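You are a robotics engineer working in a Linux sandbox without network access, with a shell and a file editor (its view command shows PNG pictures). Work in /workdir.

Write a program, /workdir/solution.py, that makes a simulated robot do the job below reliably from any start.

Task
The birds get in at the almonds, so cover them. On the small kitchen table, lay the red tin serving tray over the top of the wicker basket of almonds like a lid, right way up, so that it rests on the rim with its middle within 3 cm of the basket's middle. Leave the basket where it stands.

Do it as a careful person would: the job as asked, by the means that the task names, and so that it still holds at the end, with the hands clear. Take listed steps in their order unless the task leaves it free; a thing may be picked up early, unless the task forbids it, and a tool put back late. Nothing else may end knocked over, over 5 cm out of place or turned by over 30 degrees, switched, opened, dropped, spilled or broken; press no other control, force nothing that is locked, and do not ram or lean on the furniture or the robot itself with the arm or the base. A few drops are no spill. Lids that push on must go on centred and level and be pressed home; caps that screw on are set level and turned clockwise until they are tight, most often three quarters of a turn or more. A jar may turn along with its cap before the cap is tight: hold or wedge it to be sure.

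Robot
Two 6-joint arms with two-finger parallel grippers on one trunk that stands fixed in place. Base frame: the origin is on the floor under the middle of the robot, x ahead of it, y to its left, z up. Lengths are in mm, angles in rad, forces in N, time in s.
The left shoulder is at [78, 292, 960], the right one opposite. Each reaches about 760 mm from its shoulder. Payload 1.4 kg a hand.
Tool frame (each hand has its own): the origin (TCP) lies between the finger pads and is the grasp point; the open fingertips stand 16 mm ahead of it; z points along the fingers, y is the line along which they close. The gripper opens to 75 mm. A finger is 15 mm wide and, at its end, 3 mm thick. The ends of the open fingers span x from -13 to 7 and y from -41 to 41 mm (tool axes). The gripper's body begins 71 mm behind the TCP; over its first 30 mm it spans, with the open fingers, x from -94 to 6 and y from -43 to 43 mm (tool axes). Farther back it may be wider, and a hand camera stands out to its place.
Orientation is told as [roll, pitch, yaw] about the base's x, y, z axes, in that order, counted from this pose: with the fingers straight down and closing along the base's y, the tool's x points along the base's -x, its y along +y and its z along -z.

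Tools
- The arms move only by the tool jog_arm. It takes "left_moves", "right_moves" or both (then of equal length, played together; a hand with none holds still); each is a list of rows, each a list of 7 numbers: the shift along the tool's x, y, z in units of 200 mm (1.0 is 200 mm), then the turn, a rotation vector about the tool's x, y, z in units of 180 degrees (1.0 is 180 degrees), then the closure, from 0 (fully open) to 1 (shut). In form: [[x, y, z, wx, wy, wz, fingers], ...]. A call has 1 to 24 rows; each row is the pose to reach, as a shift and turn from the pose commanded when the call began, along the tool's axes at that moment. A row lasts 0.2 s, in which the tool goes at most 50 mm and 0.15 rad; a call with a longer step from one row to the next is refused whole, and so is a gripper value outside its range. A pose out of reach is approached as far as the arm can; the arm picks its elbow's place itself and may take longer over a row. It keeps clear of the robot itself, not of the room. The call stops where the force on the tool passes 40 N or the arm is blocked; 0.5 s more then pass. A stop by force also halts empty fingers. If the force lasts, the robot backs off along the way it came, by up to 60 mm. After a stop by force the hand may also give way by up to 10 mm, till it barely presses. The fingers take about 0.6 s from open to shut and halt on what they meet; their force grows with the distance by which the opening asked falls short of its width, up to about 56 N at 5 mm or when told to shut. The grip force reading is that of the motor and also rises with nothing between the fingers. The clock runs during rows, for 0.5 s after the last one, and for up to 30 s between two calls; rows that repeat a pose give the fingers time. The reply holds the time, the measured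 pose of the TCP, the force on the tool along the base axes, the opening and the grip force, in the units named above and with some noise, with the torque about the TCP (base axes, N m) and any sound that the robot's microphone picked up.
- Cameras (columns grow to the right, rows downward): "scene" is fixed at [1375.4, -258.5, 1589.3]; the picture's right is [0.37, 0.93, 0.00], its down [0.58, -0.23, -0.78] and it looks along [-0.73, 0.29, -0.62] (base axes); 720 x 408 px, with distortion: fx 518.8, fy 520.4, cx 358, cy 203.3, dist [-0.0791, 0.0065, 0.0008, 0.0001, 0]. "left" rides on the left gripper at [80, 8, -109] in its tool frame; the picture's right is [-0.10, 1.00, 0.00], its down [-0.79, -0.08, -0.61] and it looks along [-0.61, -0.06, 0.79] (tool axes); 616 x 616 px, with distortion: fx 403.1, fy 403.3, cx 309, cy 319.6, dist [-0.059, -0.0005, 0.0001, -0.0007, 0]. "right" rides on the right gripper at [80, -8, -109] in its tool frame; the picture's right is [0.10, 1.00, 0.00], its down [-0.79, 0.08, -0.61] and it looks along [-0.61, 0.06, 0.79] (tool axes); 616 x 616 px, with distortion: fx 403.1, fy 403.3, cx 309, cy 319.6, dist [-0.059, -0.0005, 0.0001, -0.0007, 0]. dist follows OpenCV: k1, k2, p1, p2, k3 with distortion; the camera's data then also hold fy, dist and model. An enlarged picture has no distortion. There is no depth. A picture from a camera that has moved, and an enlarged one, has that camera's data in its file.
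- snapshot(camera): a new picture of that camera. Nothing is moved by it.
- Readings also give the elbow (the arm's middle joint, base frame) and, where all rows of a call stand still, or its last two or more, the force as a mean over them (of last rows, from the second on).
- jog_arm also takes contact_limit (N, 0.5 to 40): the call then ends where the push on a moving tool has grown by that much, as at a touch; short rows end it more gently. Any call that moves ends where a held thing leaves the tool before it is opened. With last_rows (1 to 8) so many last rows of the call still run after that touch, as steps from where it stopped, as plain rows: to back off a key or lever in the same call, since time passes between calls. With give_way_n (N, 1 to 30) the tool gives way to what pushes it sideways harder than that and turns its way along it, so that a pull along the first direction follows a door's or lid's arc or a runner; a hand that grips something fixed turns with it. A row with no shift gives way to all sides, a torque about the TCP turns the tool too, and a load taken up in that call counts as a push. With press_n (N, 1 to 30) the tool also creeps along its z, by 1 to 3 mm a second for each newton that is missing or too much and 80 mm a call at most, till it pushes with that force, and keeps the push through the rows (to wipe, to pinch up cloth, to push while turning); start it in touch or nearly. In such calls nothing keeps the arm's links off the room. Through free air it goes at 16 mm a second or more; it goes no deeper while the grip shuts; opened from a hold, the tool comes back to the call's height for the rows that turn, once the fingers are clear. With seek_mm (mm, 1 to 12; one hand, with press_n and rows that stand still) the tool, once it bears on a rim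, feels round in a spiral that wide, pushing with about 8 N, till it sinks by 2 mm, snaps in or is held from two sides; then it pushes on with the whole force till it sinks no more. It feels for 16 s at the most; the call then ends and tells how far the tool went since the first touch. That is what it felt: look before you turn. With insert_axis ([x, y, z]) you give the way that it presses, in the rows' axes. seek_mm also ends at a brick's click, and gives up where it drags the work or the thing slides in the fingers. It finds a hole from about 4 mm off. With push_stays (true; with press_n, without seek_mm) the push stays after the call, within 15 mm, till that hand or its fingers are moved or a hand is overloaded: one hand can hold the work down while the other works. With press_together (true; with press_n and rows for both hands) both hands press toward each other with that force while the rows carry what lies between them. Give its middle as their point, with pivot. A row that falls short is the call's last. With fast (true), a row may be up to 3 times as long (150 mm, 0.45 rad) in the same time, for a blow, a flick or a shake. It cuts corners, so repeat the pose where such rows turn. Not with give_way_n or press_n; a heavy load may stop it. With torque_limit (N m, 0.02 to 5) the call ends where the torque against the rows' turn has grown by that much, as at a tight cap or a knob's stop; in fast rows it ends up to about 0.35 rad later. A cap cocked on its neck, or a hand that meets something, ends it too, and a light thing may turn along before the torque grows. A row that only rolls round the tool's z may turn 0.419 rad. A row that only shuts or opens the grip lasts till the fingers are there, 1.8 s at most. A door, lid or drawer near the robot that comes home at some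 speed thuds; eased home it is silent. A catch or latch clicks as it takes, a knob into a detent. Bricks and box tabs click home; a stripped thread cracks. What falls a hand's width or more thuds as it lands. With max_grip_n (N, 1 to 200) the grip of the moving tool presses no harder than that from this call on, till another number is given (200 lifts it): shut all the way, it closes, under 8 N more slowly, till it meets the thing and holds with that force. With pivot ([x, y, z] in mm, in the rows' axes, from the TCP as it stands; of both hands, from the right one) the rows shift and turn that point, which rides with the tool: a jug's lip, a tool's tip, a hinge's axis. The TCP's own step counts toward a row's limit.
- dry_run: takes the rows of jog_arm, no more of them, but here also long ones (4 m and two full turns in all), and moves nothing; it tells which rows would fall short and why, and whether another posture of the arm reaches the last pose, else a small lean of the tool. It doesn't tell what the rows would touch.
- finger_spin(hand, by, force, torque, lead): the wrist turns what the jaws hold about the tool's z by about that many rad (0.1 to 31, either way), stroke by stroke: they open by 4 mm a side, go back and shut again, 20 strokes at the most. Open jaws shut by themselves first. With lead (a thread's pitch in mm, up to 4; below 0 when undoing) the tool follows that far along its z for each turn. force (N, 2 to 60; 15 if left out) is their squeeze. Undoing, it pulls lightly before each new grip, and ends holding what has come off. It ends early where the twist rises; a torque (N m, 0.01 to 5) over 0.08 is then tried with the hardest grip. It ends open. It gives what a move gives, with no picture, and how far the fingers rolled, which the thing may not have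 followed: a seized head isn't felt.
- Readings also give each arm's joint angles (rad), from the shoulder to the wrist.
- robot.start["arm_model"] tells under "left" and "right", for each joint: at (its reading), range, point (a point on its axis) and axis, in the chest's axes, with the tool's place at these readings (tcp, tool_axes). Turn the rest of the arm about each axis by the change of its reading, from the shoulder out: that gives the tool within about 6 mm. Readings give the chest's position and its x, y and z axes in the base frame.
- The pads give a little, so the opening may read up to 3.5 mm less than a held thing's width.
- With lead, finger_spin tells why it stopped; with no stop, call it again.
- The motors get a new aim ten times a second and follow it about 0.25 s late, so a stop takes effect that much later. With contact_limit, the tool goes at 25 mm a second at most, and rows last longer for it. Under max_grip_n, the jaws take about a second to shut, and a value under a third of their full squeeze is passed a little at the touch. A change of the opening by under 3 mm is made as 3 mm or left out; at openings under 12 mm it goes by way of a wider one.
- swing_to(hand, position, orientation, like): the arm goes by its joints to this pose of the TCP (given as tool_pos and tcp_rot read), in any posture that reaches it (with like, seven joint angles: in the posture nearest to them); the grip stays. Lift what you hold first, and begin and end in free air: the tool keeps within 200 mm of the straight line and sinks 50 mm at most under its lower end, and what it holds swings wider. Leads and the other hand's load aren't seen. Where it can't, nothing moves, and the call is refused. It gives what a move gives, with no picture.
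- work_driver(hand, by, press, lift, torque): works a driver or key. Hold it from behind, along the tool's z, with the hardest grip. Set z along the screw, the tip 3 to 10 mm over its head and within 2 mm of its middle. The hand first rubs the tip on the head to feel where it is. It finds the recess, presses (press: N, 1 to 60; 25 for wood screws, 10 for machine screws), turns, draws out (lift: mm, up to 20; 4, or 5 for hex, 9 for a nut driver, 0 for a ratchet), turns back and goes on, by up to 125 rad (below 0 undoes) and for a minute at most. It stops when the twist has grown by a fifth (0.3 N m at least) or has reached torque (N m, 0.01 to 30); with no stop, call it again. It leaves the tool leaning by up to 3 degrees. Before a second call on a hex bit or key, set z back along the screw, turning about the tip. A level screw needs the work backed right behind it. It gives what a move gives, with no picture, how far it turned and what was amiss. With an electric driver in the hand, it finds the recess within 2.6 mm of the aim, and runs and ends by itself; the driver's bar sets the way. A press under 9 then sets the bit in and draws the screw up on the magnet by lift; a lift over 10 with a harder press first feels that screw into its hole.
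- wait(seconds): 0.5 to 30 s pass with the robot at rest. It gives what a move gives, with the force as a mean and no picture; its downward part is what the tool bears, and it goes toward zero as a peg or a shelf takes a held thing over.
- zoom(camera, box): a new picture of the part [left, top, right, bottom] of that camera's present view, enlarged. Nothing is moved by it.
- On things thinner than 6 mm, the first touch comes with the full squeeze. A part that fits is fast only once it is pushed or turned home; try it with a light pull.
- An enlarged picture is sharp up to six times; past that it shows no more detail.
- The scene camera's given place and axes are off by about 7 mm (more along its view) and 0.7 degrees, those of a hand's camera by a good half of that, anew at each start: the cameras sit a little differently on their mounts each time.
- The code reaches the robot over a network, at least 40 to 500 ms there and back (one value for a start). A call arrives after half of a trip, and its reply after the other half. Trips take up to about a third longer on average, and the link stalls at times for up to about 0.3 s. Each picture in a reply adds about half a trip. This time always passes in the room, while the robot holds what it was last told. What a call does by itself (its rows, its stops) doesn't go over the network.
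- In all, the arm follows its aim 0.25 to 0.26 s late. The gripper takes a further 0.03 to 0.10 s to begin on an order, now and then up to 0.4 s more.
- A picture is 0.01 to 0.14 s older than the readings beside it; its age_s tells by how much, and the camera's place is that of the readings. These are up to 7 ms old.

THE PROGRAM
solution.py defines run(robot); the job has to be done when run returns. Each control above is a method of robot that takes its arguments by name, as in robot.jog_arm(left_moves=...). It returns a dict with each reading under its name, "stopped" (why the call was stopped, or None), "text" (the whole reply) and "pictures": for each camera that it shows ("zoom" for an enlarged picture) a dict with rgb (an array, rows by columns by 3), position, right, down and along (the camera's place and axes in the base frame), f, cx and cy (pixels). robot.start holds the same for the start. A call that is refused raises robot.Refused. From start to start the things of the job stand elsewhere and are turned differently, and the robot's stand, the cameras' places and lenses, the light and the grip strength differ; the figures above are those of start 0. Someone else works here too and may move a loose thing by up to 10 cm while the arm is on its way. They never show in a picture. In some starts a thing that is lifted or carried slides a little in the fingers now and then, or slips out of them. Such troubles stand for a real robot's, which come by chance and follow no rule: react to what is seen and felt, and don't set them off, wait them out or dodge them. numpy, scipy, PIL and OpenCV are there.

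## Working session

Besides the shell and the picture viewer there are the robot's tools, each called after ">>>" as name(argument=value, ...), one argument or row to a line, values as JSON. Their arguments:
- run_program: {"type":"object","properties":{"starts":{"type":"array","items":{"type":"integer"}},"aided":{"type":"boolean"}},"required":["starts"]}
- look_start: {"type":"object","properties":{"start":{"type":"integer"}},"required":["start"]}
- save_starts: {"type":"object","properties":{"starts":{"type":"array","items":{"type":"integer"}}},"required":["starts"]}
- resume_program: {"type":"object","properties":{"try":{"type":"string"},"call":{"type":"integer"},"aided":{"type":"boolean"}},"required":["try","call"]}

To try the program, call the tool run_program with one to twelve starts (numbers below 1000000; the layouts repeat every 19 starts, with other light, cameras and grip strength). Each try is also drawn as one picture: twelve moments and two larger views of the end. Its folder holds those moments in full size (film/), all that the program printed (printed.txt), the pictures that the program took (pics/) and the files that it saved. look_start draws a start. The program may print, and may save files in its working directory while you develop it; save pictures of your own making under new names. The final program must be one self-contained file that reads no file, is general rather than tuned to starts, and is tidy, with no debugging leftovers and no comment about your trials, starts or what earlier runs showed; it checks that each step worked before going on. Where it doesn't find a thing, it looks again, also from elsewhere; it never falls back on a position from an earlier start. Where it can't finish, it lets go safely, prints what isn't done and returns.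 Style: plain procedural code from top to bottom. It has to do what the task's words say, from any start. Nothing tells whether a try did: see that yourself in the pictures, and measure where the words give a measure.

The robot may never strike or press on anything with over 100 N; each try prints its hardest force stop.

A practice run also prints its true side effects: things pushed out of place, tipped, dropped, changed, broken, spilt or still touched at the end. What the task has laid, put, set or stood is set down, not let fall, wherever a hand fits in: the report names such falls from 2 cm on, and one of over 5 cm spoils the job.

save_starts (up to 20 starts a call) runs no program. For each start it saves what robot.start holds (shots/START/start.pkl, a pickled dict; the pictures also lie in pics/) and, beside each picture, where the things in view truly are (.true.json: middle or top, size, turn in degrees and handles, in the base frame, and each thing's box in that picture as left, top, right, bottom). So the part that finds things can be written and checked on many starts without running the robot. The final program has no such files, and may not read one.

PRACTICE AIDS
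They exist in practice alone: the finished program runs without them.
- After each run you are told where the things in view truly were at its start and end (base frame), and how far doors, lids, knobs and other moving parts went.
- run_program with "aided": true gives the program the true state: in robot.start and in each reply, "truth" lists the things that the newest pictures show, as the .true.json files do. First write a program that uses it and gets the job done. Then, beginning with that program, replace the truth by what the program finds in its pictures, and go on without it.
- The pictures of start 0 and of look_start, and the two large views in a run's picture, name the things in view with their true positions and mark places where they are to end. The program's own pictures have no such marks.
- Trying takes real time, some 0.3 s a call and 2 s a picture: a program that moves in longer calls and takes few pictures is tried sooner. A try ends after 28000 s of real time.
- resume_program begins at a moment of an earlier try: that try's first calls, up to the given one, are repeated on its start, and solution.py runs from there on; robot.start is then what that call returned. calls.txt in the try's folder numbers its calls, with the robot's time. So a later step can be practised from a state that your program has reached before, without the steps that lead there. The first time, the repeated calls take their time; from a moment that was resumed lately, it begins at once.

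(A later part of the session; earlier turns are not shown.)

View /workdir/h.png

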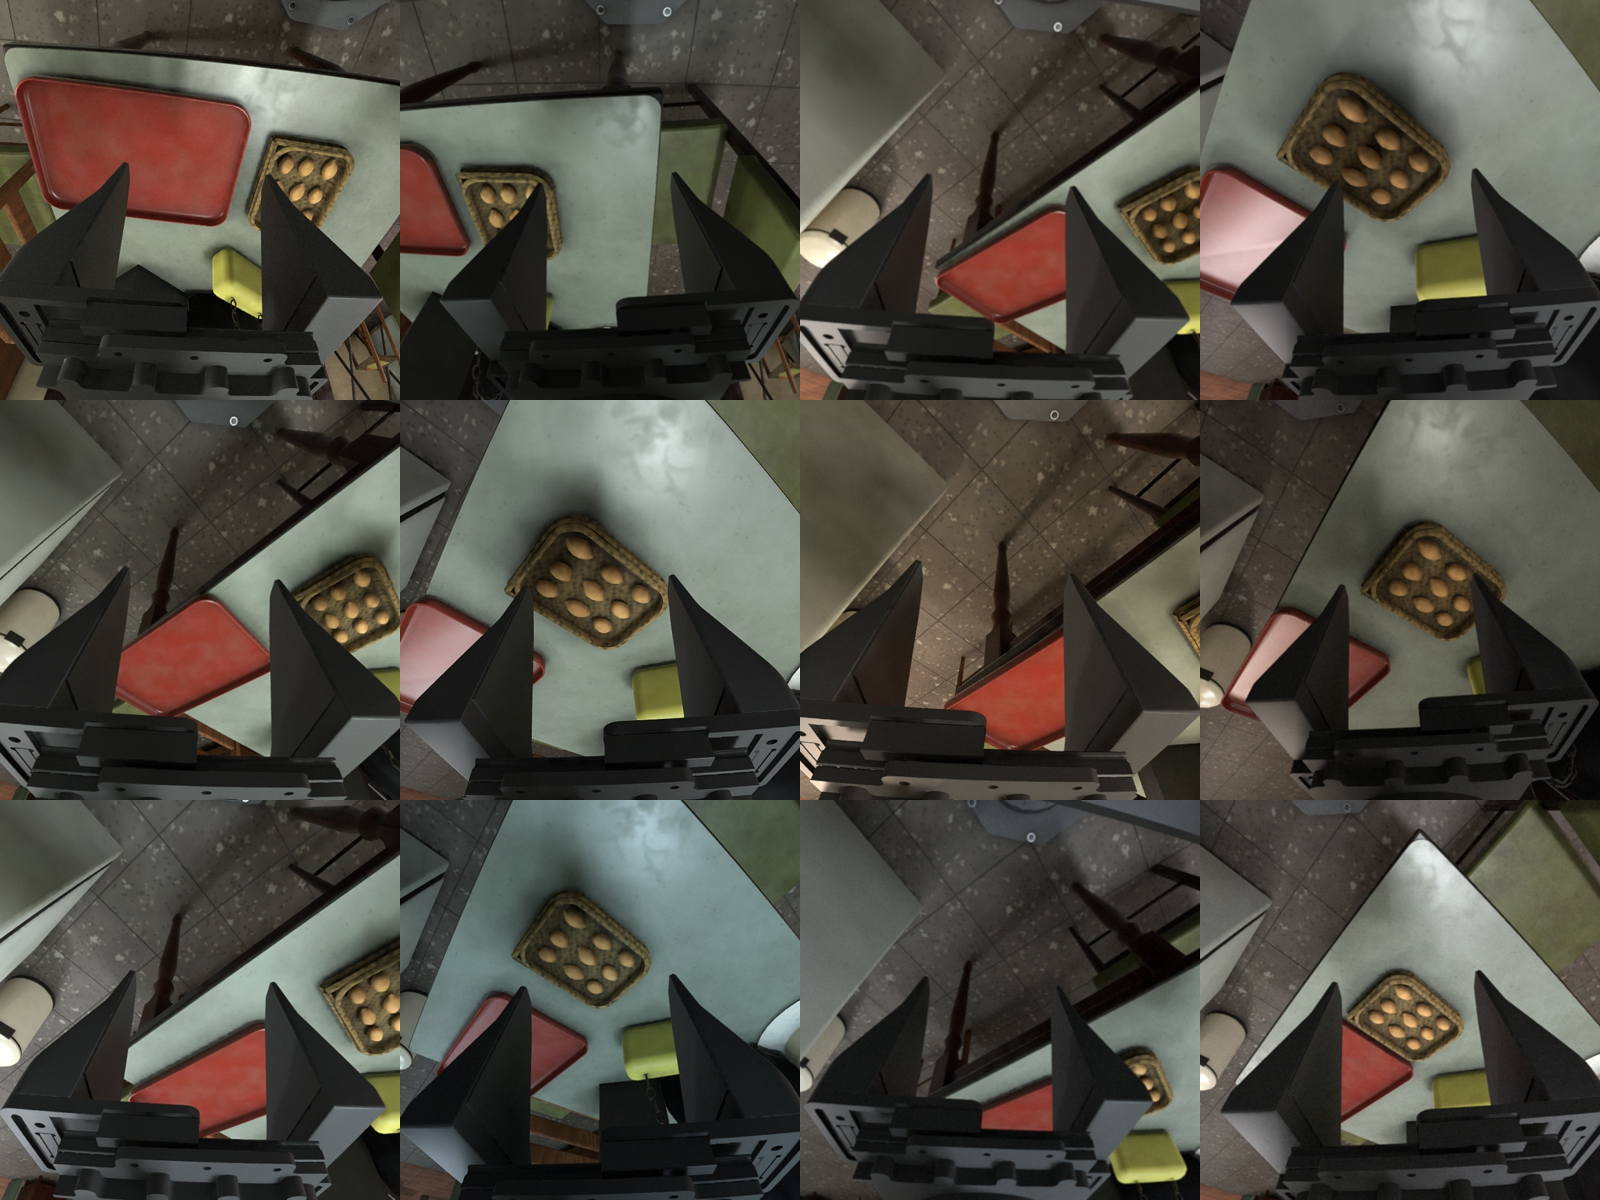

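```bash
cd /workdir; cat > base.py <<'E'
import numpy as np, cv2, pickle
from scipy.spatial.transform import Rotation as Rot
np.set_printoptions(precision=2,suppress=True,linewidth=200)
R0=np.diag([-1.,1,-1])
def rz(d): return Rot.from_euler('z',d,degrees=True).as_matrix()
def rx(d): return Rot.from_euler('x',d,degrees=True).as_matrix()
def ry(d): return Rot.from_euler('y',d,degrees=True).as_matrix()
S={}
def pose(hand):
    r=S['r']; return np.array(r[hand+'_tool_pos']), Rot.from_euler('xyz',r[hand+'_tcp_rot']).as_matrix()@R0
def rep(hand,tag=''):
    r=S['r']; print(tag,'t',r['t'],hand,r[hand+'_tool_pos'],np.degrees(r[hand+'_tcp_rot']),'F',r[hand+'_contact_force'],'T',r[hand+'_ft_torque'],'open',r[hand+'_opening'],r[hand+'_grasp_force'],r['stopped'],list(r.get('pictures',{})))
def go(robot,hand,p,R,grip,step=30,ang=0.12,tag='',hold=0,**kw):
    P,Q=pose(hand); d=Q.T@(np.array(p)-P); w=Rot.from_matrix(Q.T@R).as_rotvec()
    n=int(max(1,np.ceil(np.linalg.norm(d)/step),np.ceil(np.linalg.norm(w)/ang)))
    if n+hold>24: n=24-hold
    rows=[[*(d*k/n/200),*(w*k/n/np.pi),grip] for k in list(range(1,n+1))+[n]*hold]
    S['r']=robot.jog_arm(**{hand+'_moves':rows},**kw); rep(hand,tag); return S['r']
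def still(robot,hand,grip,n=4,tag='',**kw):
    S['r']=robot.jog_arm(**{hand+'_moves':[[0,0,0,0,0,0,grip]]*n},**kw); rep(hand,tag); return S['r']
def truth(r):
    t=r.get('truth'); 
    if isinstance(t,dict): t=t.get('things',t)
    return {x['name']:x for x in t if 'unsh' not in x['name']}
def snap(robot,cam,tag=''):
    r=robot.snapshot(camera=cam); print(tag,cam,[(k[:6],v['centre'],v['yaw'],v['tilt'],v['foot_top_z']) for k,v in truth(r).items()]); return r
E
cat base.py > solution.py; cat >> solution.py <<'E'
def run(robot):
    S['r']=robot.start
    T=truth(robot.start); print(T)
    c=np.array(T['tin serving tray']['centre']); yaw=T['tin serving tray']['yaw']; b=np.array(T['almond basket']['centre'])
    u=rz(yaw-90)[:,0]
    R=rz(yaw-90)@rz(-90)@R0
    g=c-106*u; h='right'
    go(robot,h,[*g[:2],900],R,0,tag='above')
    print(S['r']['text'])
    go(robot,h,[*g[:2],900],R,0,tag='above')
    snap(robot,'right')
    go(robot,h,[*g[:2],820],R,0.4,tag='near')
    go(robot,h,[*g[:2],820],R,0.4,tag='near')
    snap(robot,'right')
    robot.zoom(camera='right',box=[200,200,400,400])
    go(robot,h,[*g[:2],770],R,0.4,step=5,tag='down',contact_limit=8)
    print(S['r']['text'])
    snap(robot,'right');snap(robot,'scene')
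    still(robot,h,1,n=6,tag='shut')
    snap(robot,'right');snap(robot,'scene')
    for k in range(4):
        P,Q=pose(h)
        go(robot,h,P+[0,0,20],Q,1,step=8,tag='lift')
        snap(robot,'right');snap(robot,'scene')
    S['r']=robot.wait(seconds=5); rep(h)
    snap(robot,'right');snap(robot,'scene')
E
```

```text
(no output)
```

>>> run_program(
  starts=[2],
  aided=true,
)

```text
start 2: the program ran to its end; ended at 25 s after 28 calls; force stops 0; side effects: serving tray lies in almond basket, not on its rim; picture: runs/002_start2/film.png
truly, at the start (base frame, mm): tin serving tray middle [608.0, -31.0, 771.0], turned 135.0 degrees; almond basket middle [431.0, 205.0, 775.0], turned 45.0 degrees; unshelled almond middle [408.0, 231.0, 775.0], turned 49.0 degrees; unshelled almond middle [371.0, 196.0, 775.0], turned 45.0 degrees; unshelled almond middle [440.0, 266.0, 775.0], turned 37.0 degrees; unshelled almond middle [431.0, 206.0, 775.0], turned 35.0 degrees; unshelled almond middle [399.0, 170.0, 775.0], turned 43.0 degrees; unshelled almond middle [463.0, 239.0, 775.0], turned 37.0 degrees; unshelled almond middle [457.0, 182.0, 775.0], turned 49.0 degrees; unshelled almond middle [423.0, 148.0, 775.0], turned 49.0 degrees; unshelled almond middle [489.0, 213.0, 775.0], turned 54.0 degrees; yellow purse middle [612.0, 329.0, 868.0], turned 100.0 degrees
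truly, at the end (base frame, mm): tin serving tray middle [622.0, 56.0, 771.0], turned 135.0 degrees; almond basket middle [431.0, 205.0, 775.0], turned 45.0 degrees; unshelled almond middle [408.0, 231.0, 775.0], turned 49.0 degrees; unshelled almond middle [371.0, 196.0, 775.0], turned 45.0 degrees; unshelled almond middle [440.0, 266.0, 775.0], turned 37.0 degrees; unshelled almond middle [431.0, 206.0, 775.0], turned 35.0 degrees; unshelled almond middle [399.0, 170.0, 775.0], turned 43.0 degrees; unshelled almond middle [463.0, 239.0, 775.0], turned 37.0 degrees; unshelled almond middle [457.0, 182.0, 775.0], turned 49.0 degrees; unshelled almond middle [423.0, 148.0, 775.0], turned 49.0 degrees; unshelled almond middle [489.0, 213.0, 775.0], turned 54.0 degrees; yellow purse middle [612.0, 329.0, 868.0], turned 100.0 degrees
-102.6, 806.5] [  2.12  -1.32 -45.21] F [0.6, 0.0, -5.5] T [0.11, -0.34, 0.03] open 0.0 35.2 None []
 right [('tin se', [622.0, 56.0, 771.0], 135.0, 0, [760.0, 782.0]), ('almond', [431.0, 205.0, 775.0], 45.0, 0, [760.0, 790.0]), ('yellow', [612.0, 329.0, 868.0], 100.0, 0, [760.0, 976.0])]
 scene [('tin se', [622.0, 56.0, 771.0], 135.0, 0, [760.0, 782.0]), ('almond', [431.0, 205.0, 775.0], 45.0, 0, [760.0, 790.0]), ('yellow', [612.0, 329.0, 868.0], 100.0, 0, [760.0, 976.0])]
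lift t 14.4 right [533.5, -105.0, 816.4] [  0.63  -0.57 -45.21] F [-0.2, -0.2, -3.6] T [0.01, 0.0, 0.0] open 0.0 35.1 None []
 right [('tin se', [622.0, 56.0, 771.0], 135.0, 0, [760.0, 782.0]), ('almond', [431.0, 205.0, 775.0], 45.0, 0, [760.0, 790.0]), ('yellow', [612.0, 329.0, 868.0], 100.0, 0, [760.0, 976.0])]
 scene [('tin se', [622.0, 56.0, 771.0], 135.0, 0, [760.0, 782.0]), ('almond', [431.0, 205.0, 775.0], 45.0, 0, [760.0, 790.0]), ('yellow', [612.0, 329.0, 868.0], 100.0, 0, [760.0, 976.0])]
lift t 16.4 right [534.2, -105.2, 837.0] [  1.72  -1.09 -45.21] F [0.7, 0.1, -1.1] T [0.05, -0.02, -0.03] open 0.0 35.1 None []
 right [('tin se', [622.0, 56.0, 771.0], 135.0, 0, [760.0, 782.0]), ('almond', [431.0, 205.0, 775.0], 45.0, 0, [760.0, 790.0]), ('yellow', [612.0, 329.0, 868.0], 100.0, 0, [760.0, 976.0])]
 scene [('tin se', [622.0, 56.0, 771.0], 135.0, 0, [760.0, 782.0]), ('almond', [431.0, 205.0, 775.0], 45.0, 0, [760.0, 790.0]), ('yellow', [612.0, 329.0, 868.0], 100.0, 0, [760.0, 976.0])]
lift t 18.1 right [537.2, -104.2, 842.9] [  2.58  -1.6  -45.32] F [-0.7, -0.5, -1.2] T [0.03, -0.19, -0.01] open 0.0 35.1 None []
 right [('tin se', [622.0, 56.0, 771.0], 135.0, 0, [760.0, 782.0]), ('almond', [431.0, 205.0, 775.0], 45.0, 0, [760.0, 790.0]), ('yellow', [612.0, 329.0, 868.0], 100.0, 0, [760.0, 976.0])]
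 scene [('tin se', [622.0, 56.0, 771.0], 135.0, 0, [760.0, 782.0]), ('almond', [431.0, 205.0, 775.0], 45.0, 0, [760.0, 790.0]), ('yellow', [612.0, 329.0, 868.0], 100.0, 0, [760.0, 976.0])]
 t 24.4 right [537.6, -104.1, 843.4] [  2.69  -1.72 -45.32] F [0.1, -0.7, -1.3] T [0.07, -0.21, -0.02] open 0.0 34.8 None []
 right [('tin se', [622.0, 56.0, 771.0], 135.0, 0, [760.0, 782.0]), ('almond', [431.0, 205.0, 775.0], 45.0, 0, [760.0, 790.0]), ('yellow', [612.0, 329.0, 868.0], 100.0, 0, [760.0, 976.0])]
 scene [('tin se', [622.0, 56.0, 771.0], 135.0, 0, [760.0, 782.0]), ('almond', [431.0, 205.0, 775.0], 45.0, 0, [760.0, 790.0]), ('yellow', [612.0, 329.0, 868.0], 100.0, 0, [760.0, 976.0])]
```

```bash
cd /workdir; cut -c1-260 runs/002_start2/printed.txt | head -70; ls runs/002_start2 runs/002_start2/*/; cat runs/002_start2/calls.txt | cut -c1-150 | head -12
```

```text
{'tin serving tray': {'name': 'tin serving tray', 'centre': [608.0, -31.0, 771.0], 'size': [320.0, 220.0, 22.0], 'yaw': 135.0, 'tilt': 0, 'foot_top_z': [760.0, 782.0]}, 'almond basket': {'name': 'almond basket', 'centre': [431.0, 205.0, 775.0], 'size': [170.0,
above t 2.5 right [490.7, -99.0, 919.0] [  2.58  -1.6  -35.98] F [-11.6, -4.2, -4.4] T [0.16, -0.35, 0.01] open 75.0 0.0 None []
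t: 2.5
left_tool_pos: [363.4, 254.4, 945.9]
left_tcp_rot: [-0.002, 0.004, 0.0]
left_contact_force: [-0.3, 0.2, -0.2]
left_ft_torque: [0.02, -0.01, 0.01]
left_opening: 75.0
left_grasp_force: 0.0
left_joint angles: [0.129, 0.309, 0.0, 1.604, 1.232, 1.569, 0.129]
left_elbow: [159.2, 287.1, 1212.1]
right_tool_pos: [490.7, -99.0, 919.0]
right_tcp_rot: [0.045, -0.028, -0.628]
right_contact_force: [-11.6, -4.2, -4.4]
right_ft_torque: [0.16, -0.35, 0.01]
right_opening: 75.0
right_grasp_force: 0.0
right_joint angles: [0.36, 0.974, 0.0, 0.63, 1.485, 1.569, 0.988]
right_elbow: [282.9, -215.9, 1108.1]
right hand out of reach, approached as far as the arm can: row 9 (row 9: joint 4 at its end (1 is at the shoulder); short by 27.0 mm and 0.07 rad)
right joints allow a turn about the tool's z of: [1.047, 0.0]
chest position: [0.0, 0.0, 960.1]
chest axes: [[1.0, 0.0, 0.0], [0.0, 1.0, 0.0], [0.0, 0.0, 1.0]]
above t 3.4 right [492.5, -100.2, 918.1] [  2.58  -1.49 -37.13] F [-7.4, -2.0, -2.7] T [0.11, -0.29, 0.05] open 75.0 0.1 None []
 right [('tin se', [608.0, -31.0, 771.0], 135.0, 0, [760.0, 782.0]), ('almond', [431.0, 205.0, 775.0], 45.0, 0, [760.0, 790.0]), ('yellow', [612.0, 329.0, 868.0], 100.0, 0, [760.0, 976.0])]
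near t 5.2 right [530.9, -107.3, 821.0] [  0.69  -0.63 -44.69] F [-9.9, -2.4, -1.1] T [0.09, -0.4, 0.07] open 45.0 0.0 None []
near t 6.1 right [545.6, -101.9, 813.6] [  3.27  -1.89 -45.32] F [-7.7, -1.8, -1.5] T [0.27, -0.91, 0.05] open 45.0 0.1 None []
 right [('tin se', [622.0, 56.0, 771.0], 135.0, 0, [760.0, 782.0]), ('almond', [431.0, 205.0, 775.0], 45.0, 0, [760.0, 790.0]), ('yellow', [612.0, 329.0, 868.0], 100.0, 0, [760.0, 976.0])]
down t 8.0 right [541.2, -102.7, 810.0] [  2.41  -1.49 -45.32] F [-6.8, -0.5, -0.2] T [0.05, -0.13, -0.06] open 45.0 0.1 stopped in row 3 (right hand): the force on the tool changed by as much as was asked; the commanded pose now lies on the row's line, as far
t: 8.0
left_tool_pos: [363.4, 254.5, 945.9]
left_tcp_rot: [-0.002, 0.004, 0.0]
left_contact_force: [-0.6, 0.0, 0.7]
left_ft_torque: [0.01, -0.02, 0.02]
left_opening: 75.0
left_grasp_force: 0.1
left_joint angles: [0.129, 0.309, 0.0, 1.604, 1.232, 1.569, 0.129]
left_elbow: [159.2, 287.1, 1212.1]
right_tool_pos: [541.2, -102.7, 810.0]
right_tcp_rot: [0.042, -0.026, -0.791]
right_contact_force: [-6.8, -0.5, -0.2]
right_ft_torque: [0.05, -0.13, -0.06]
right_opening: 45.0
right_grasp_force: 0.1
right_joint angles: [0.314, 1.326, 0.0, 0.377, 1.391, 1.576, 1.105]
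right_elbow: [323.1, -214.8, 1024.0]
right joints allow a turn about the tool's z of: [0.873, 0.0]
chest position: [0.0, 0.0, 960.1]
chest axes: [[1.0, 0.0, 0.0], [0.0, 1.0, 0.0], [0.0, 0.0, 1.0]]
stopped in row 3 (right hand): the force on the tool changed by as much as was asked; the commanded pose now lies on the row's line, as far along as the tool got
 right [('tin se', [622.0, 56.0, 771.0], 135.0, 0, [760.0, 782.0]), ('almond', [431.0, 205.0, 775.0], 45.0, 0, [760.0, 790.0]), ('yellow', [612.0, 329.0, 868.0], 100.0, 0, [760.0, 976.0])]
 scene [('tin se', [622.0, 56.0, 771.0], 135.0, 0, [760.0, 782.0]), ('almond', [431.0, 205.0, 775.0], 45.0, 0, [760.0, 790.0]), ('yellow', [612.0, 329.0, 868.0], 100.0, 0, [760.0, 976.0])]
shut t 10.9 right [541.1, -103.0, 812.4] [  2.41  -1.49 -45.32] F [-7.1, -2.2, -0.5] T [0.06, -0.11, -0.01] open 0.0 34.7 None []
 right [('tin se', [622.0, 56.0, 771.0], 135.0, 0, [760.0, 782.0]), ('almond', [431.0, 205.0, 775.0], 45.0, 0, [760.0, 790.0]), ('yellow', [612.0, 329.0, 868.0], 100.0, 0, [760.0, 976.0])]
 scene [('tin se', [622.0, 56.0, 771.0], 135.0, 0, [760.0, 782.0]), ('almond', [431.0, 205.0, 775.0], 45.0, 0, [760.0, 790.0]), ('yellow', [612.0, 329.0, 868.0], 100.0, 0, [760.0, 976.0])]
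lift t 12.9 right [541.8, -102.6, 806.5] [  2.12  -1.32 -45.21] F [0.6, 0.0, -5.5] T [0.11, -0.34, 0.03] open 0.0 35.2 None []
 right [('tin se', [622.0, 56.0, 771.0], 135.0, 0, [760.0, 782.0]), ('almond', [431.0, 205.0, 775.0], 45.0, 0, [760.0, 790.0]), ('yellow', [612.0, 329.0, 868.0], 100.0, 0, [760.0, 976.0])]
 scene [('tin se', [622.0, 56.0, 771.0], 135.0, 0, [760.0, 782.0]), ('almond', [431.0, 205.0, 775.0], 45.0, 0, [760.0, 790.0]), ('yellow', [612.0, 329.0, 868.0], 100.0, 0, [760.0, 976.0])]
lift t 14.4 right [533.5, -105.0, 816.4] [  0.63  -0.57 -45.21] F [-0.2, -0.2, -3.6] T [0.01, 0.0, 0.0] open 0.0 35.1 None []
 right [('tin se', [622.0, 56.0, 771.0], 135.0, 0, [760.0, 782.0]), ('almond', [431.0, 205.0, 775.0], 45.0, 0, [760.0, 790.0]), ('yellow', [612.0, 329.0, 868.0], 100.0, 0, [760.0, 976.0])]
 scene [('tin se', [622.0, 56.0, 771.0], 135.0, 0, [760.0, 782.0]), ('almond', [431.0, 205.0, 775.0], 45.0, 0, [760.0, 790.0]), ('yellow', [612.0, 329.0, 868.0], 100.0, 0, [760.0, 976.0])]
lift t 16.4 right [534.2, -105.2, 837.0] [  1.72  -1.09 -45.21] F [0.7, 0.1, -1.1] T [0.05, -0.02, -0.03] open 0.0 35.1 None []
 right [('tin se', [622.0, 56.0, 771.0], 135.0, 0, [760.0, 782.0]), ('almond', [431.0, 205.0, 775.0], 45.0, 0, [760.0, 790.0]), ('yellow', [612.0, 329.0, 868.0], 100.0, 0, [760.0, 976.0])]
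 scene [('tin se', [622.0, 56.0, 771.0], 135.0, 0, [760.0, 782.0]), ('almond', [431.0, 205.0, 775.0], 45.0, 0, [760.0, 790.0]), ('yellow', [612.0, 329.0, 868.0], 100.0, 0, [760.0, 976.0])]
lift t 18.1 right [537.2, -104.2, 842.9] [  2.58  -1.6  -45.32] F [-0.7, -0.5, -1.2] T [0.03, -0.19, -0.01] open 0.0 35.1 None []
 right [('tin se', [622.0, 56.0, 771.0], 135.0, 0, [760.0, 782.0]), ('almond', [431.0, 205.0, 775.0], 45.0, 0, [760.0, 790.0]), ('yellow', [612.0, 329.0, 868.0], 100.0, 0, [760.0, 976.0])]
 scene [('tin se', [622.0, 56.0, 771.0], 135.0, 0, [760.0, 782.0]), ('almond', [431.0, 205.0, 775.0], 45.0, 0, [760.0, 790.0]), ('yellow', [612.0, 329.0, 868.0], 100.0, 0, [760.0, 976.0])]
 t 24.4 right [537.6, -104.1, 843.4] [  2.69  -1.72 -45.32] F [0.1, -0.7, -1.3] T [0.07, -0.21, -0.02] open 0.0 34.8 None []
 right [('tin se', [622.0, 56.0, 771.0], 135.0, 0, [760.0, 782.0]), ('almond', [431.0, 205.0, 775.0], 45.0, 0, [760.0, 790.0]), ('yellow', [612.0, 329.0, 868.0], 100.0, 0, [760.0, 976.0])]
 scene [('tin se', [622.0, 56.0, 771.0], 135.0, 0, [760.0, 782.0]), ('almond', [431.0, 205.0, 775.0], 45.0, 0, [760.0, 790.0]), ('yellow', [612.0, 329.0, 868.0], 100.0, 0, [760.0, 976.0])]
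runs/002_start2:
calls.txt
film
film.png
pics
printed.txt
solution.py

runs/002_start2/film/:
00_0s.png
01_5s.png
02_9s.png
03_11s.png
04_13s.png
05_15s.png
06_15s.png
07_17s.png
08_19s.png
09_24s.png
10_25s.png
11_25s.png

runs/002_start2/pics/:
000_left.json
000_left.png
000_right.json
000_right.png
000_scene.json
000_scene.png
003_right.json
003_right.png
007_right.json
007_right.png
008_zoom.json
008_zoom.png
010_right.json
010_right.png
011_scene.json
011_scene.png
013_right.json
013_right.png
014_scene.json
014_scene.png
016_right.json
016_right.png
017_scene.json
017_scene.png
019_right.json
019_right.png
020_scene.json
020_scene.png
022_right.json
022_right.png
023_scene.json
023_scene.png
025_right.json
025_right.png
026_scene.json
026_scene.png
029_right.json
029_right.png
030_scene.json
030_scene.png
1 2.5 s jog_arm
2 3.4 s jog_arm
3 3.6 s snapshot
4 5.2 s jog_arm
5 6.1 s jog_arm
6 6.3 s snapshot
7 6.6 s zoom
8 8.0 s jog_arm
9 8.2 s snapshot
10 8.5 s snapshot
11 10.9 s jog_arm
12 11.1 s snapshot
```

View /workdir/runs/002_start2/film.png

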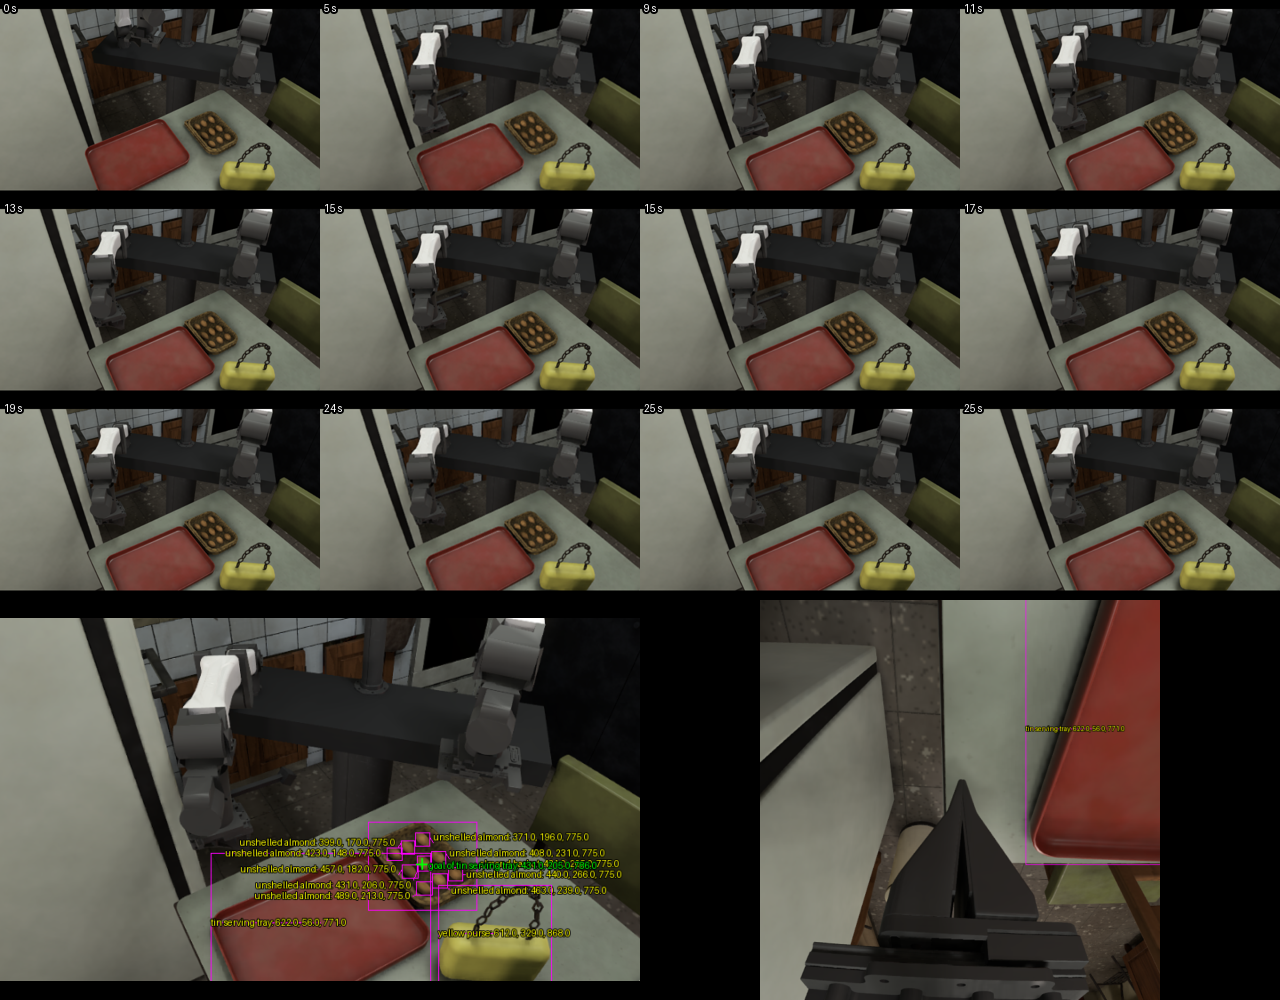

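```bash
cd /workdir; python3 - <<'E'
s=open('base.py').read()
s=s.replace("r['stopped'],list(r.get('pictures',{})))","(r['stopped'] or '')[:70],np.array(r[hand+'_joint angles']),[l[-110:] for l in r['text'].split('\\n') if 'reach' in l or 'slid' in l or 'sound' in l or 'heard' in l])")
s=s.replace("for k,v in truth(r).items()])","for k,v in truth(r).items() if k[0]=='t'])")
open('base.py','w').write(s)
E
cat base.py > solution.py; cat >> solution.py <<'E'
def run(robot):
    S['r']=robot.start
    T=truth(robot.start)
    c=np.array(T['tin serving tray']['centre']); yaw=T['tin serving tray']['yaw']
    u=rz(yaw-90)[:,0]
    R=rz(yaw-90)@ry(-15)@rz(-90)@R0
    g=c-106*u; h='right'
    go(robot,h,[*g[:2],860],R,0,tag='above')
    go(robot,h,[*g[:2],860],R,0,tag='above')
    T=truth(snap(robot,'right'))
    c=np.array(T['tin serving tray']['centre']); yaw=T['tin serving tray']['yaw']
    g=c-106*u; print('g',g)
    go(robot,h,[*g[:2],820],R,0.4,tag='near')
    go(robot,h,[*g[:2],820],R,0.4,tag='near')
    snap(robot,'right')
    robot.zoom(camera='right',box=[200,200,400,400])
    go(robot,h,[*g[:2],790],R,0.4,step=5,tag='down')
    snap(robot,'right')
    go(robot,h,[*g[:2],775],R,0.4,step=5,tag='down',contact_limit=10)
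    snap(robot,'right');snap(robot,'scene')
    still(robot,h,1,n=6,tag='shut')
    snap(robot,'right');snap(robot,'scene')
    for k in range(4):
        P,Q=pose(h)
        go(robot,h,P+[0,0,20],Q,1,step=8,tag='lift')
        snap(robot,'right')
    S['r']=robot.wait(seconds=5); rep(h)
    snap(robot,'right');snap(robot,'scene')
E
```

```text
(no output)
```

>>> run_program(
  starts=[3],
  aided=true,
)

```text
start 3: the program ran to its end; ended at 31 s after 26 calls; force stops 0; side effects: serving tray is still touched; picture: runs/003_start3/film.png
truly, at the start (base frame, mm): tin serving tray middle [614.0, -47.0, 771.0], turned 135.0 degrees; almond basket middle [431.0, 205.0, 775.0], turned 45.0 degrees; unshelled almond middle [371.0, 196.0, 775.0], turned 45.0 degrees; unshelled almond middle [399.0, 170.0, 775.0], turned 43.0 degrees; unshelled almond middle [408.0, 231.0, 775.0], turned 49.0 degrees; unshelled almond middle [423.0, 148.0, 775.0], turned 49.0 degrees; unshelled almond middle [431.0, 206.0, 775.0], turned 35.0 degrees; unshelled almond middle [457.0, 182.0, 775.0], turned 49.0 degrees; unshelled almond middle [440.0, 266.0, 775.0], turned 37.0 degrees; unshelled almond middle [463.0, 239.0, 775.0], turned 37.0 degrees; unshelled almond middle [489.0, 213.0, 775.0], turned 54.0 degrees; yellow purse middle [612.0, 329.0, 868.0], turned 100.0 degrees
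truly, at the end (base frame, mm): tin serving tray middle [604.0, 1.0, 831.0], turned 132.0 degrees; almond basket middle [431.0, 205.0, 775.0], turned 45.0 degrees; unshelled almond middle [371.0, 196.0, 775.0], turned 45.0 degrees; unshelled almond middle [423.0, 148.0, 775.0], turned 49.0 degrees; unshelled almond middle [399.0, 170.0, 775.0], turned 43.0 degrees; unshelled almond middle [408.0, 231.0, 775.0], turned 49.0 degrees; unshelled almond middle [457.0, 182.0, 775.0], turned 49.0 degrees; unshelled almond middle [431.0, 206.0, 775.0], turned 35.0 degrees; unshelled almond middle [489.0, 213.0, 775.0], turned 54.0 degrees; unshelled almond middle [440.0, 266.0, 775.0], turned 37.0 degrees; unshelled almond middle [463.0, 239.0, 775.0], turned 37.0 degrees; yellow purse middle [612.0, 329.0, 868.0], turned 100.0 degrees
.05 -54.95 771.  ]
near t 5.8 right [547.0, -55.9, 821.8] [ 15.41   0.69 -45.72] F [-12.4, -5.4, -0.4] T [0.06, -0.04, 0.08] open 44.9 0.0  [0.35 1.07 0.   0.86 0.96 1.45 1.17] []
near t 6.8 right [549.0, -54.4, 822.4] [ 15.3   -0.11 -45.38] F [-7.8, -2.6, -0.3] T [0.07, -0.02, -0.02] open 44.9 0.2  [0.36 1.08 0.   0.84 0.97 1.46 1.16] []
 right [('tin se', [622.0, 20.0, 771.0], 136.0, 0, [760.0, 782.0])]
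down t 10.1 right [547.5, -55.2, 791.8] [ 14.9    0.   -45.21] F [0.0, -0.4, 1.9] T [0.01, 0.05, -0.02] open 44.9 0.2  [0.36 1.11 0.   0.9  0.89 1.46 1.16] []
 right [('tin se', [622.0, 20.0, 771.0], 136.0, 0, [760.0, 782.0])]
down t 12.4 right [547.9, -55.3, 787.8] [ 15.18   0.   -45.09] F [-0.3, 0.0, 1.1] T [0.01, 0.01, 0.02] open 44.9 0.1 stopped in row 4 (right hand): the force on the tool changed by as muc [0.36 1.12 0.   0.91 0.87 1.46 1.16] []
 right [('tin se', [622.0, 20.0, 771.0], 136.0, 0, [760.0, 782.0])]
 scene [('tin se', [622.0, 20.0, 771.0], 136.0, 0, [760.0, 782.0])]
shut t 15.7 right [547.3, -56.3, 788.5] [ 14.9   -0.29 -44.69] F [-2.8, -1.8, 0.9] T [-0.13, 0.18, 0.12] open 2.7 52.9  [0.36 1.12 0.   0.91 0.87 1.47 1.15] []
 right [('tin se', [619.0, 10.0, 786.0], 132.0, 8, [760.0, 811.0])]
 scene [('tin se', [619.0, 10.0, 786.0], 132.0, 8, [760.0, 811.0])]
lift t 18.2 right [537.1, -63.0, 793.3] [ 11.69   0.23 -45.21] F [-12.8, -3.5, -2.8] T [-0.13, 0.13, 0.0] open 2.7 52.2  [0.36 1.11 0.   0.9  0.95 1.48 1.16] []
 right [('tin se', [609.0, 3.0, 784.0], 132.0, 4, [764.0, 804.0])]
lift t 20.2 right [534.2, -63.9, 803.7] [ 10.89   0.63 -45.26] F [-4.3, -0.8, -4.7] T [-0.14, 0.14, 0.03] open 2.7 52.8  [0.36 1.1  0.   0.87 1.   1.48 1.16] []
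 right [('tin se', [606.0, 1.0, 792.0], 132.0, 3, [772.0, 811.0])]
lift t 22.0 right [534.0, -64.8, 818.8] [ 10.71   0.69 -45.38] F [-0.6, -0.5, -4.9] T [-0.14, 0.14, -0.01] open 2.7 52.9  [0.36 1.09 0.   0.83 1.06 1.48 1.16] []
 right [('tin se', [605.0, 1.0, 806.0], 132.0, 3, [787.0, 825.0])]
lift t 23.9 right [534.7, -64.2, 843.3] [ 11.12   0.52 -45.38] F [-2.9, 0.1, -5.2] T [-0.11, 0.13, -0.01] open 2.7 53.5  [0.36 1.07 0.   0.77 1.13 1.49 1.16] []
 right [('tin se', [604.0, 1.0, 830.0], 132.0, 4, [811.0, 850.0])]
 t 30.2 right [534.6, -64.4, 843.6] [ 11.     0.52 -45.38] F [-1.6, -0.1, -5.0] T [-0.16, 0.14, 0.02] open 2.7 52.8  [0.36 1.07 0.   0.77 1.13 1.49 1.16] []
 right [('tin se', [604.0, 1.0, 831.0], 132.0, 4, [811.0, 850.0])]
 scene [('tin se', [604.0, 1.0, 831.0], 132.0, 4, [811.0, 850.0])]
```

```bash
cd /workdir; cut -c1-260 runs/003_start3/printed.txt | head -5; ls runs/003_start3/pics/*.png; cat > mont.py <<'E'
import sys,glob
from PIL import Image, ImageDraw
out=sys.argv[1]; cols=int(sys.argv[2]); w=int(sys.argv[3]); fs=sys.argv[4:]
ims=[Image.open(f).convert('RGB') for f in fs]
ims=[i.resize((w,int(i.height*w/i.width)),Image.LANCZOS) for i in ims]
rows=[ims[k:k+cols] for k in range(0,len(ims),cols)]
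H=sum(max(i.height for i in r) for r in rows); W=Image.new('RGB',(cols*w,H)); y=0; n=0
for r in rows:
    for k,i in enumerate(r):
        W.paste(i,(k*w,y)); ImageDraw.Draw(W).text((k*w+3,y+3),fs[n][-28:],fill=(255,255,0)); n+=1
    y+=max(i.height for i in r)
W.save(out)
E
cd runs/003_start3/pics; python3 ../../../mont.py ../../../m.png 3 520 $(ls *right.png *zoom.png | sort | sed -n '2,8p;12p') $(ls *scene.png | tail -1)
```

```text
above t 2.7 right [538.1, -121.3, 860.8] [ 14.9   -0.29 -44.29] F [-11.9, -2.7, -1.6] T [-0.02, -0.1, 0.0] open 74.9 0.1  [0.24 0.9  0.   1.03 0.98 1.44 1.03] []
above t 3.9 right [540.8, -121.7, 861.5] [ 15.3   -0.29 -44.86] F [0.3, 0.5, 0.4] T [-0.07, 0.0, 0.01] open 74.9 0.0  [0.24 0.9  0.   1.03 0.98 1.44 1.04] []
 right [('tin se', [622.0, 20.0, 771.0], 136.0, 0, [760.0, 782.0])]
g [547.05 -54.95 771.  ]
near t 5.8 right [547.0, -55.9, 821.8] [ 15.41   0.69 -45.72] F [-12.4, -5.4, -0.4] T [0.06, -0.04, 0.08] open 44.9 0.0  [0.35 1.07 0.   0.86 0.96 1.45 1.17] []
runs/003_start3/pics/000_left.png
runs/003_start3/pics/000_right.png
runs/003_start3/pics/000_scene.png
runs/003_start3/pics/003_right.png
runs/003_start3/pics/007_right.png
runs/003_start3/pics/008_zoom.png
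runs/003_start3/pics/010_right.png
runs/003_start3/pics/013_right.png
runs/003_start3/pics/014_scene.png
runs/003_start3/pics/016_right.png
runs/003_start3/pics/017_scene.png
runs/003_start3/pics/019_right.png
runs/003_start3/pics/021_right.png
runs/003_start3/pics/024_right.png
runs/003_start3/pics/026_right.png
runs/003_start3/pics/029_right.png
runs/003_start3/pics/030_scene.png
```

View /workdir/m.png

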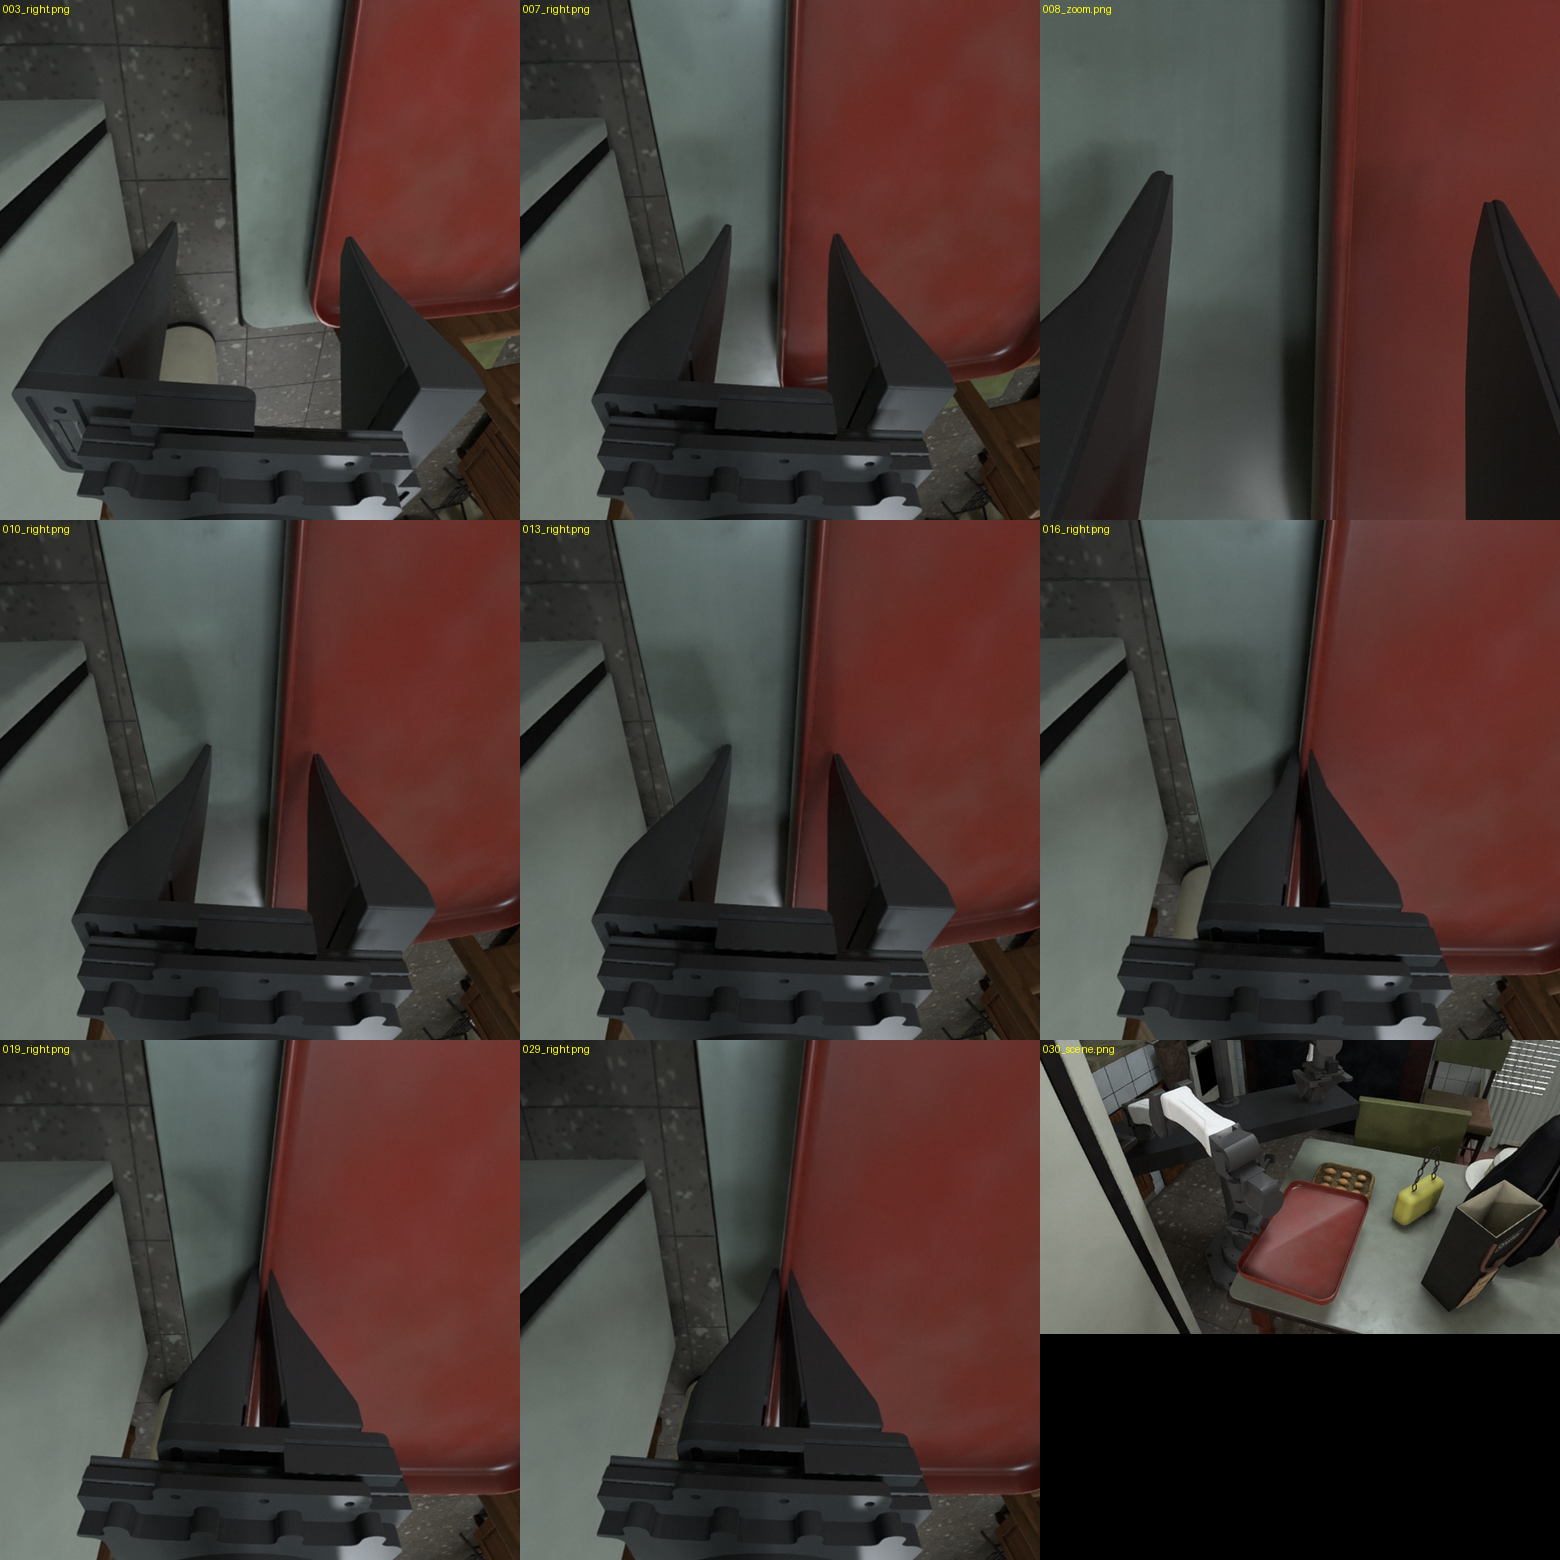

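>>> save_starts(
  starts=[19,20,21,22,23,24,25,26,27,28,29,30,31,32,33,34,35,36,37,38],
)

```text
shots/19: start.pkl, pics/000_scene.true.json, pics/000_right.true.json, pics/000_left.true.json
shots/20: start.pkl, pics/000_scene.true.json, pics/000_right.true.json, pics/000_left.true.json
shots/21: start.pkl, pics/000_scene.true.json, pics/000_right.true.json, pics/000_left.true.json
shots/22: start.pkl, pics/000_scene.true.json, pics/000_right.true.json, pics/000_left.true.json
shots/23: start.pkl, pics/000_scene.true.json, pics/000_right.true.json, pics/000_left.true.json
shots/24: start.pkl, pics/000_scene.true.json, pics/000_right.true.json, pics/000_left.true.json
shots/25: start.pkl, pics/000_scene.true.json, pics/000_right.true.json, pics/000_left.true.json
shots/26: start.pkl, pics/000_scene.true.json, pics/000_right.true.json, pics/000_left.true.json
shots/27: start.pkl, pics/000_scene.true.json, pics/000_right.true.json, pics/000_left.true.json
shots/28: start.pkl, pics/000_scene.true.json, pics/000_right.true.json, pics/000_left.true.json
shots/29: start.pkl, pics/000_scene.true.json, pics/000_right.true.json, pics/000_left.true.json
shots/30: start.pkl, pics/000_scene.true.json, pics/000_right.true.json, pics/000_left.true.json
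shots/31: start.pkl, pics/000_scene.true.json, pics/000_right.true.json, pics/000_left.true.json
shots/32: start.pkl, pics/000_scene.true.json, pics/000_right.true.json, pics/000_left.true.json
shots/33: start.pkl, pics/000_scene.true.json, pics/000_right.true.json, pics/000_left.true.json
shots/34: start.pkl, pics/000_scene.true.json, pics/000_right.true.json, pics/000_left.true.json
shots/35: start.pkl, pics/000_scene.true.json, pics/000_right.true.json, pics/000_left.true.json
shots/36: start.pkl, pics/000_scene.true.json, pics/000_right.true.json, pics/000_left.true.json
shots/37: start.pkl, pics/000_scene.true.json, pics/000_right.true.json, pics/000_left.true.json
shots/38: start.pkl, pics/000_scene.true.json, pics/000_right.true.json, pics/000_left.true.json
```

>>> save_starts(
  starts=[39,40,41,42,43,44,45,46,47,48,49,50,51,52,53,54,55,56,57,58],
)

```text
shots/39: start.pkl, pics/000_scene.true.json, pics/000_right.true.json, pics/000_left.true.json
shots/40: start.pkl, pics/000_scene.true.json, pics/000_right.true.json, pics/000_left.true.json
shots/41: start.pkl, pics/000_scene.true.json, pics/000_right.true.json, pics/000_left.true.json
shots/42: start.pkl, pics/000_scene.true.json, pics/000_right.true.json, pics/000_left.true.json
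shots/43: start.pkl, pics/000_scene.true.json, pics/000_right.true.json, pics/000_left.true.json
shots/44: start.pkl, pics/000_scene.true.json, pics/000_right.true.json, pics/000_left.true.json
shots/45: start.pkl, pics/000_scene.true.json, pics/000_right.true.json, pics/000_left.true.json
shots/46: start.pkl, pics/000_scene.true.json, pics/000_right.true.json, pics/000_left.true.json
shots/47: start.pkl, pics/000_scene.true.json, pics/000_right.true.json, pics/000_left.true.json
shots/48: start.pkl, pics/000_scene.true.json, pics/000_right.true.json, pics/000_left.true.json
shots/49: start.pkl, pics/000_scene.true.json, pics/000_right.true.json, pics/000_left.true.json
shots/50: start.pkl, pics/000_scene.true.json, pics/000_right.true.json, pics/000_left.true.json
shots/51: start.pkl, pics/000_scene.true.json, pics/000_right.true.json, pics/000_left.true.json
shots/52: start.pkl, pics/000_scene.true.json, pics/000_right.true.json, pics/000_left.true.json
shots/53: start.pkl, pics/000_scene.true.json, pics/000_right.true.json, pics/000_left.true.json
shots/54: start.pkl, pics/000_scene.true.json, pics/000_right.true.json, pics/000_left.true.json
shots/55: start.pkl, pics/000_scene.true.json, pics/000_right.true.json, pics/000_left.true.json
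shots/56: start.pkl, pics/000_scene.true.json, pics/000_right.true.json, pics/000_left.true.json
shots/57: start.pkl, pics/000_scene.true.json, pics/000_right.true.json, pics/000_left.true.json
shots/58: start.pkl, pics/000_scene.true.json, pics/000_right.true.json, pics/000_left.true.json
```

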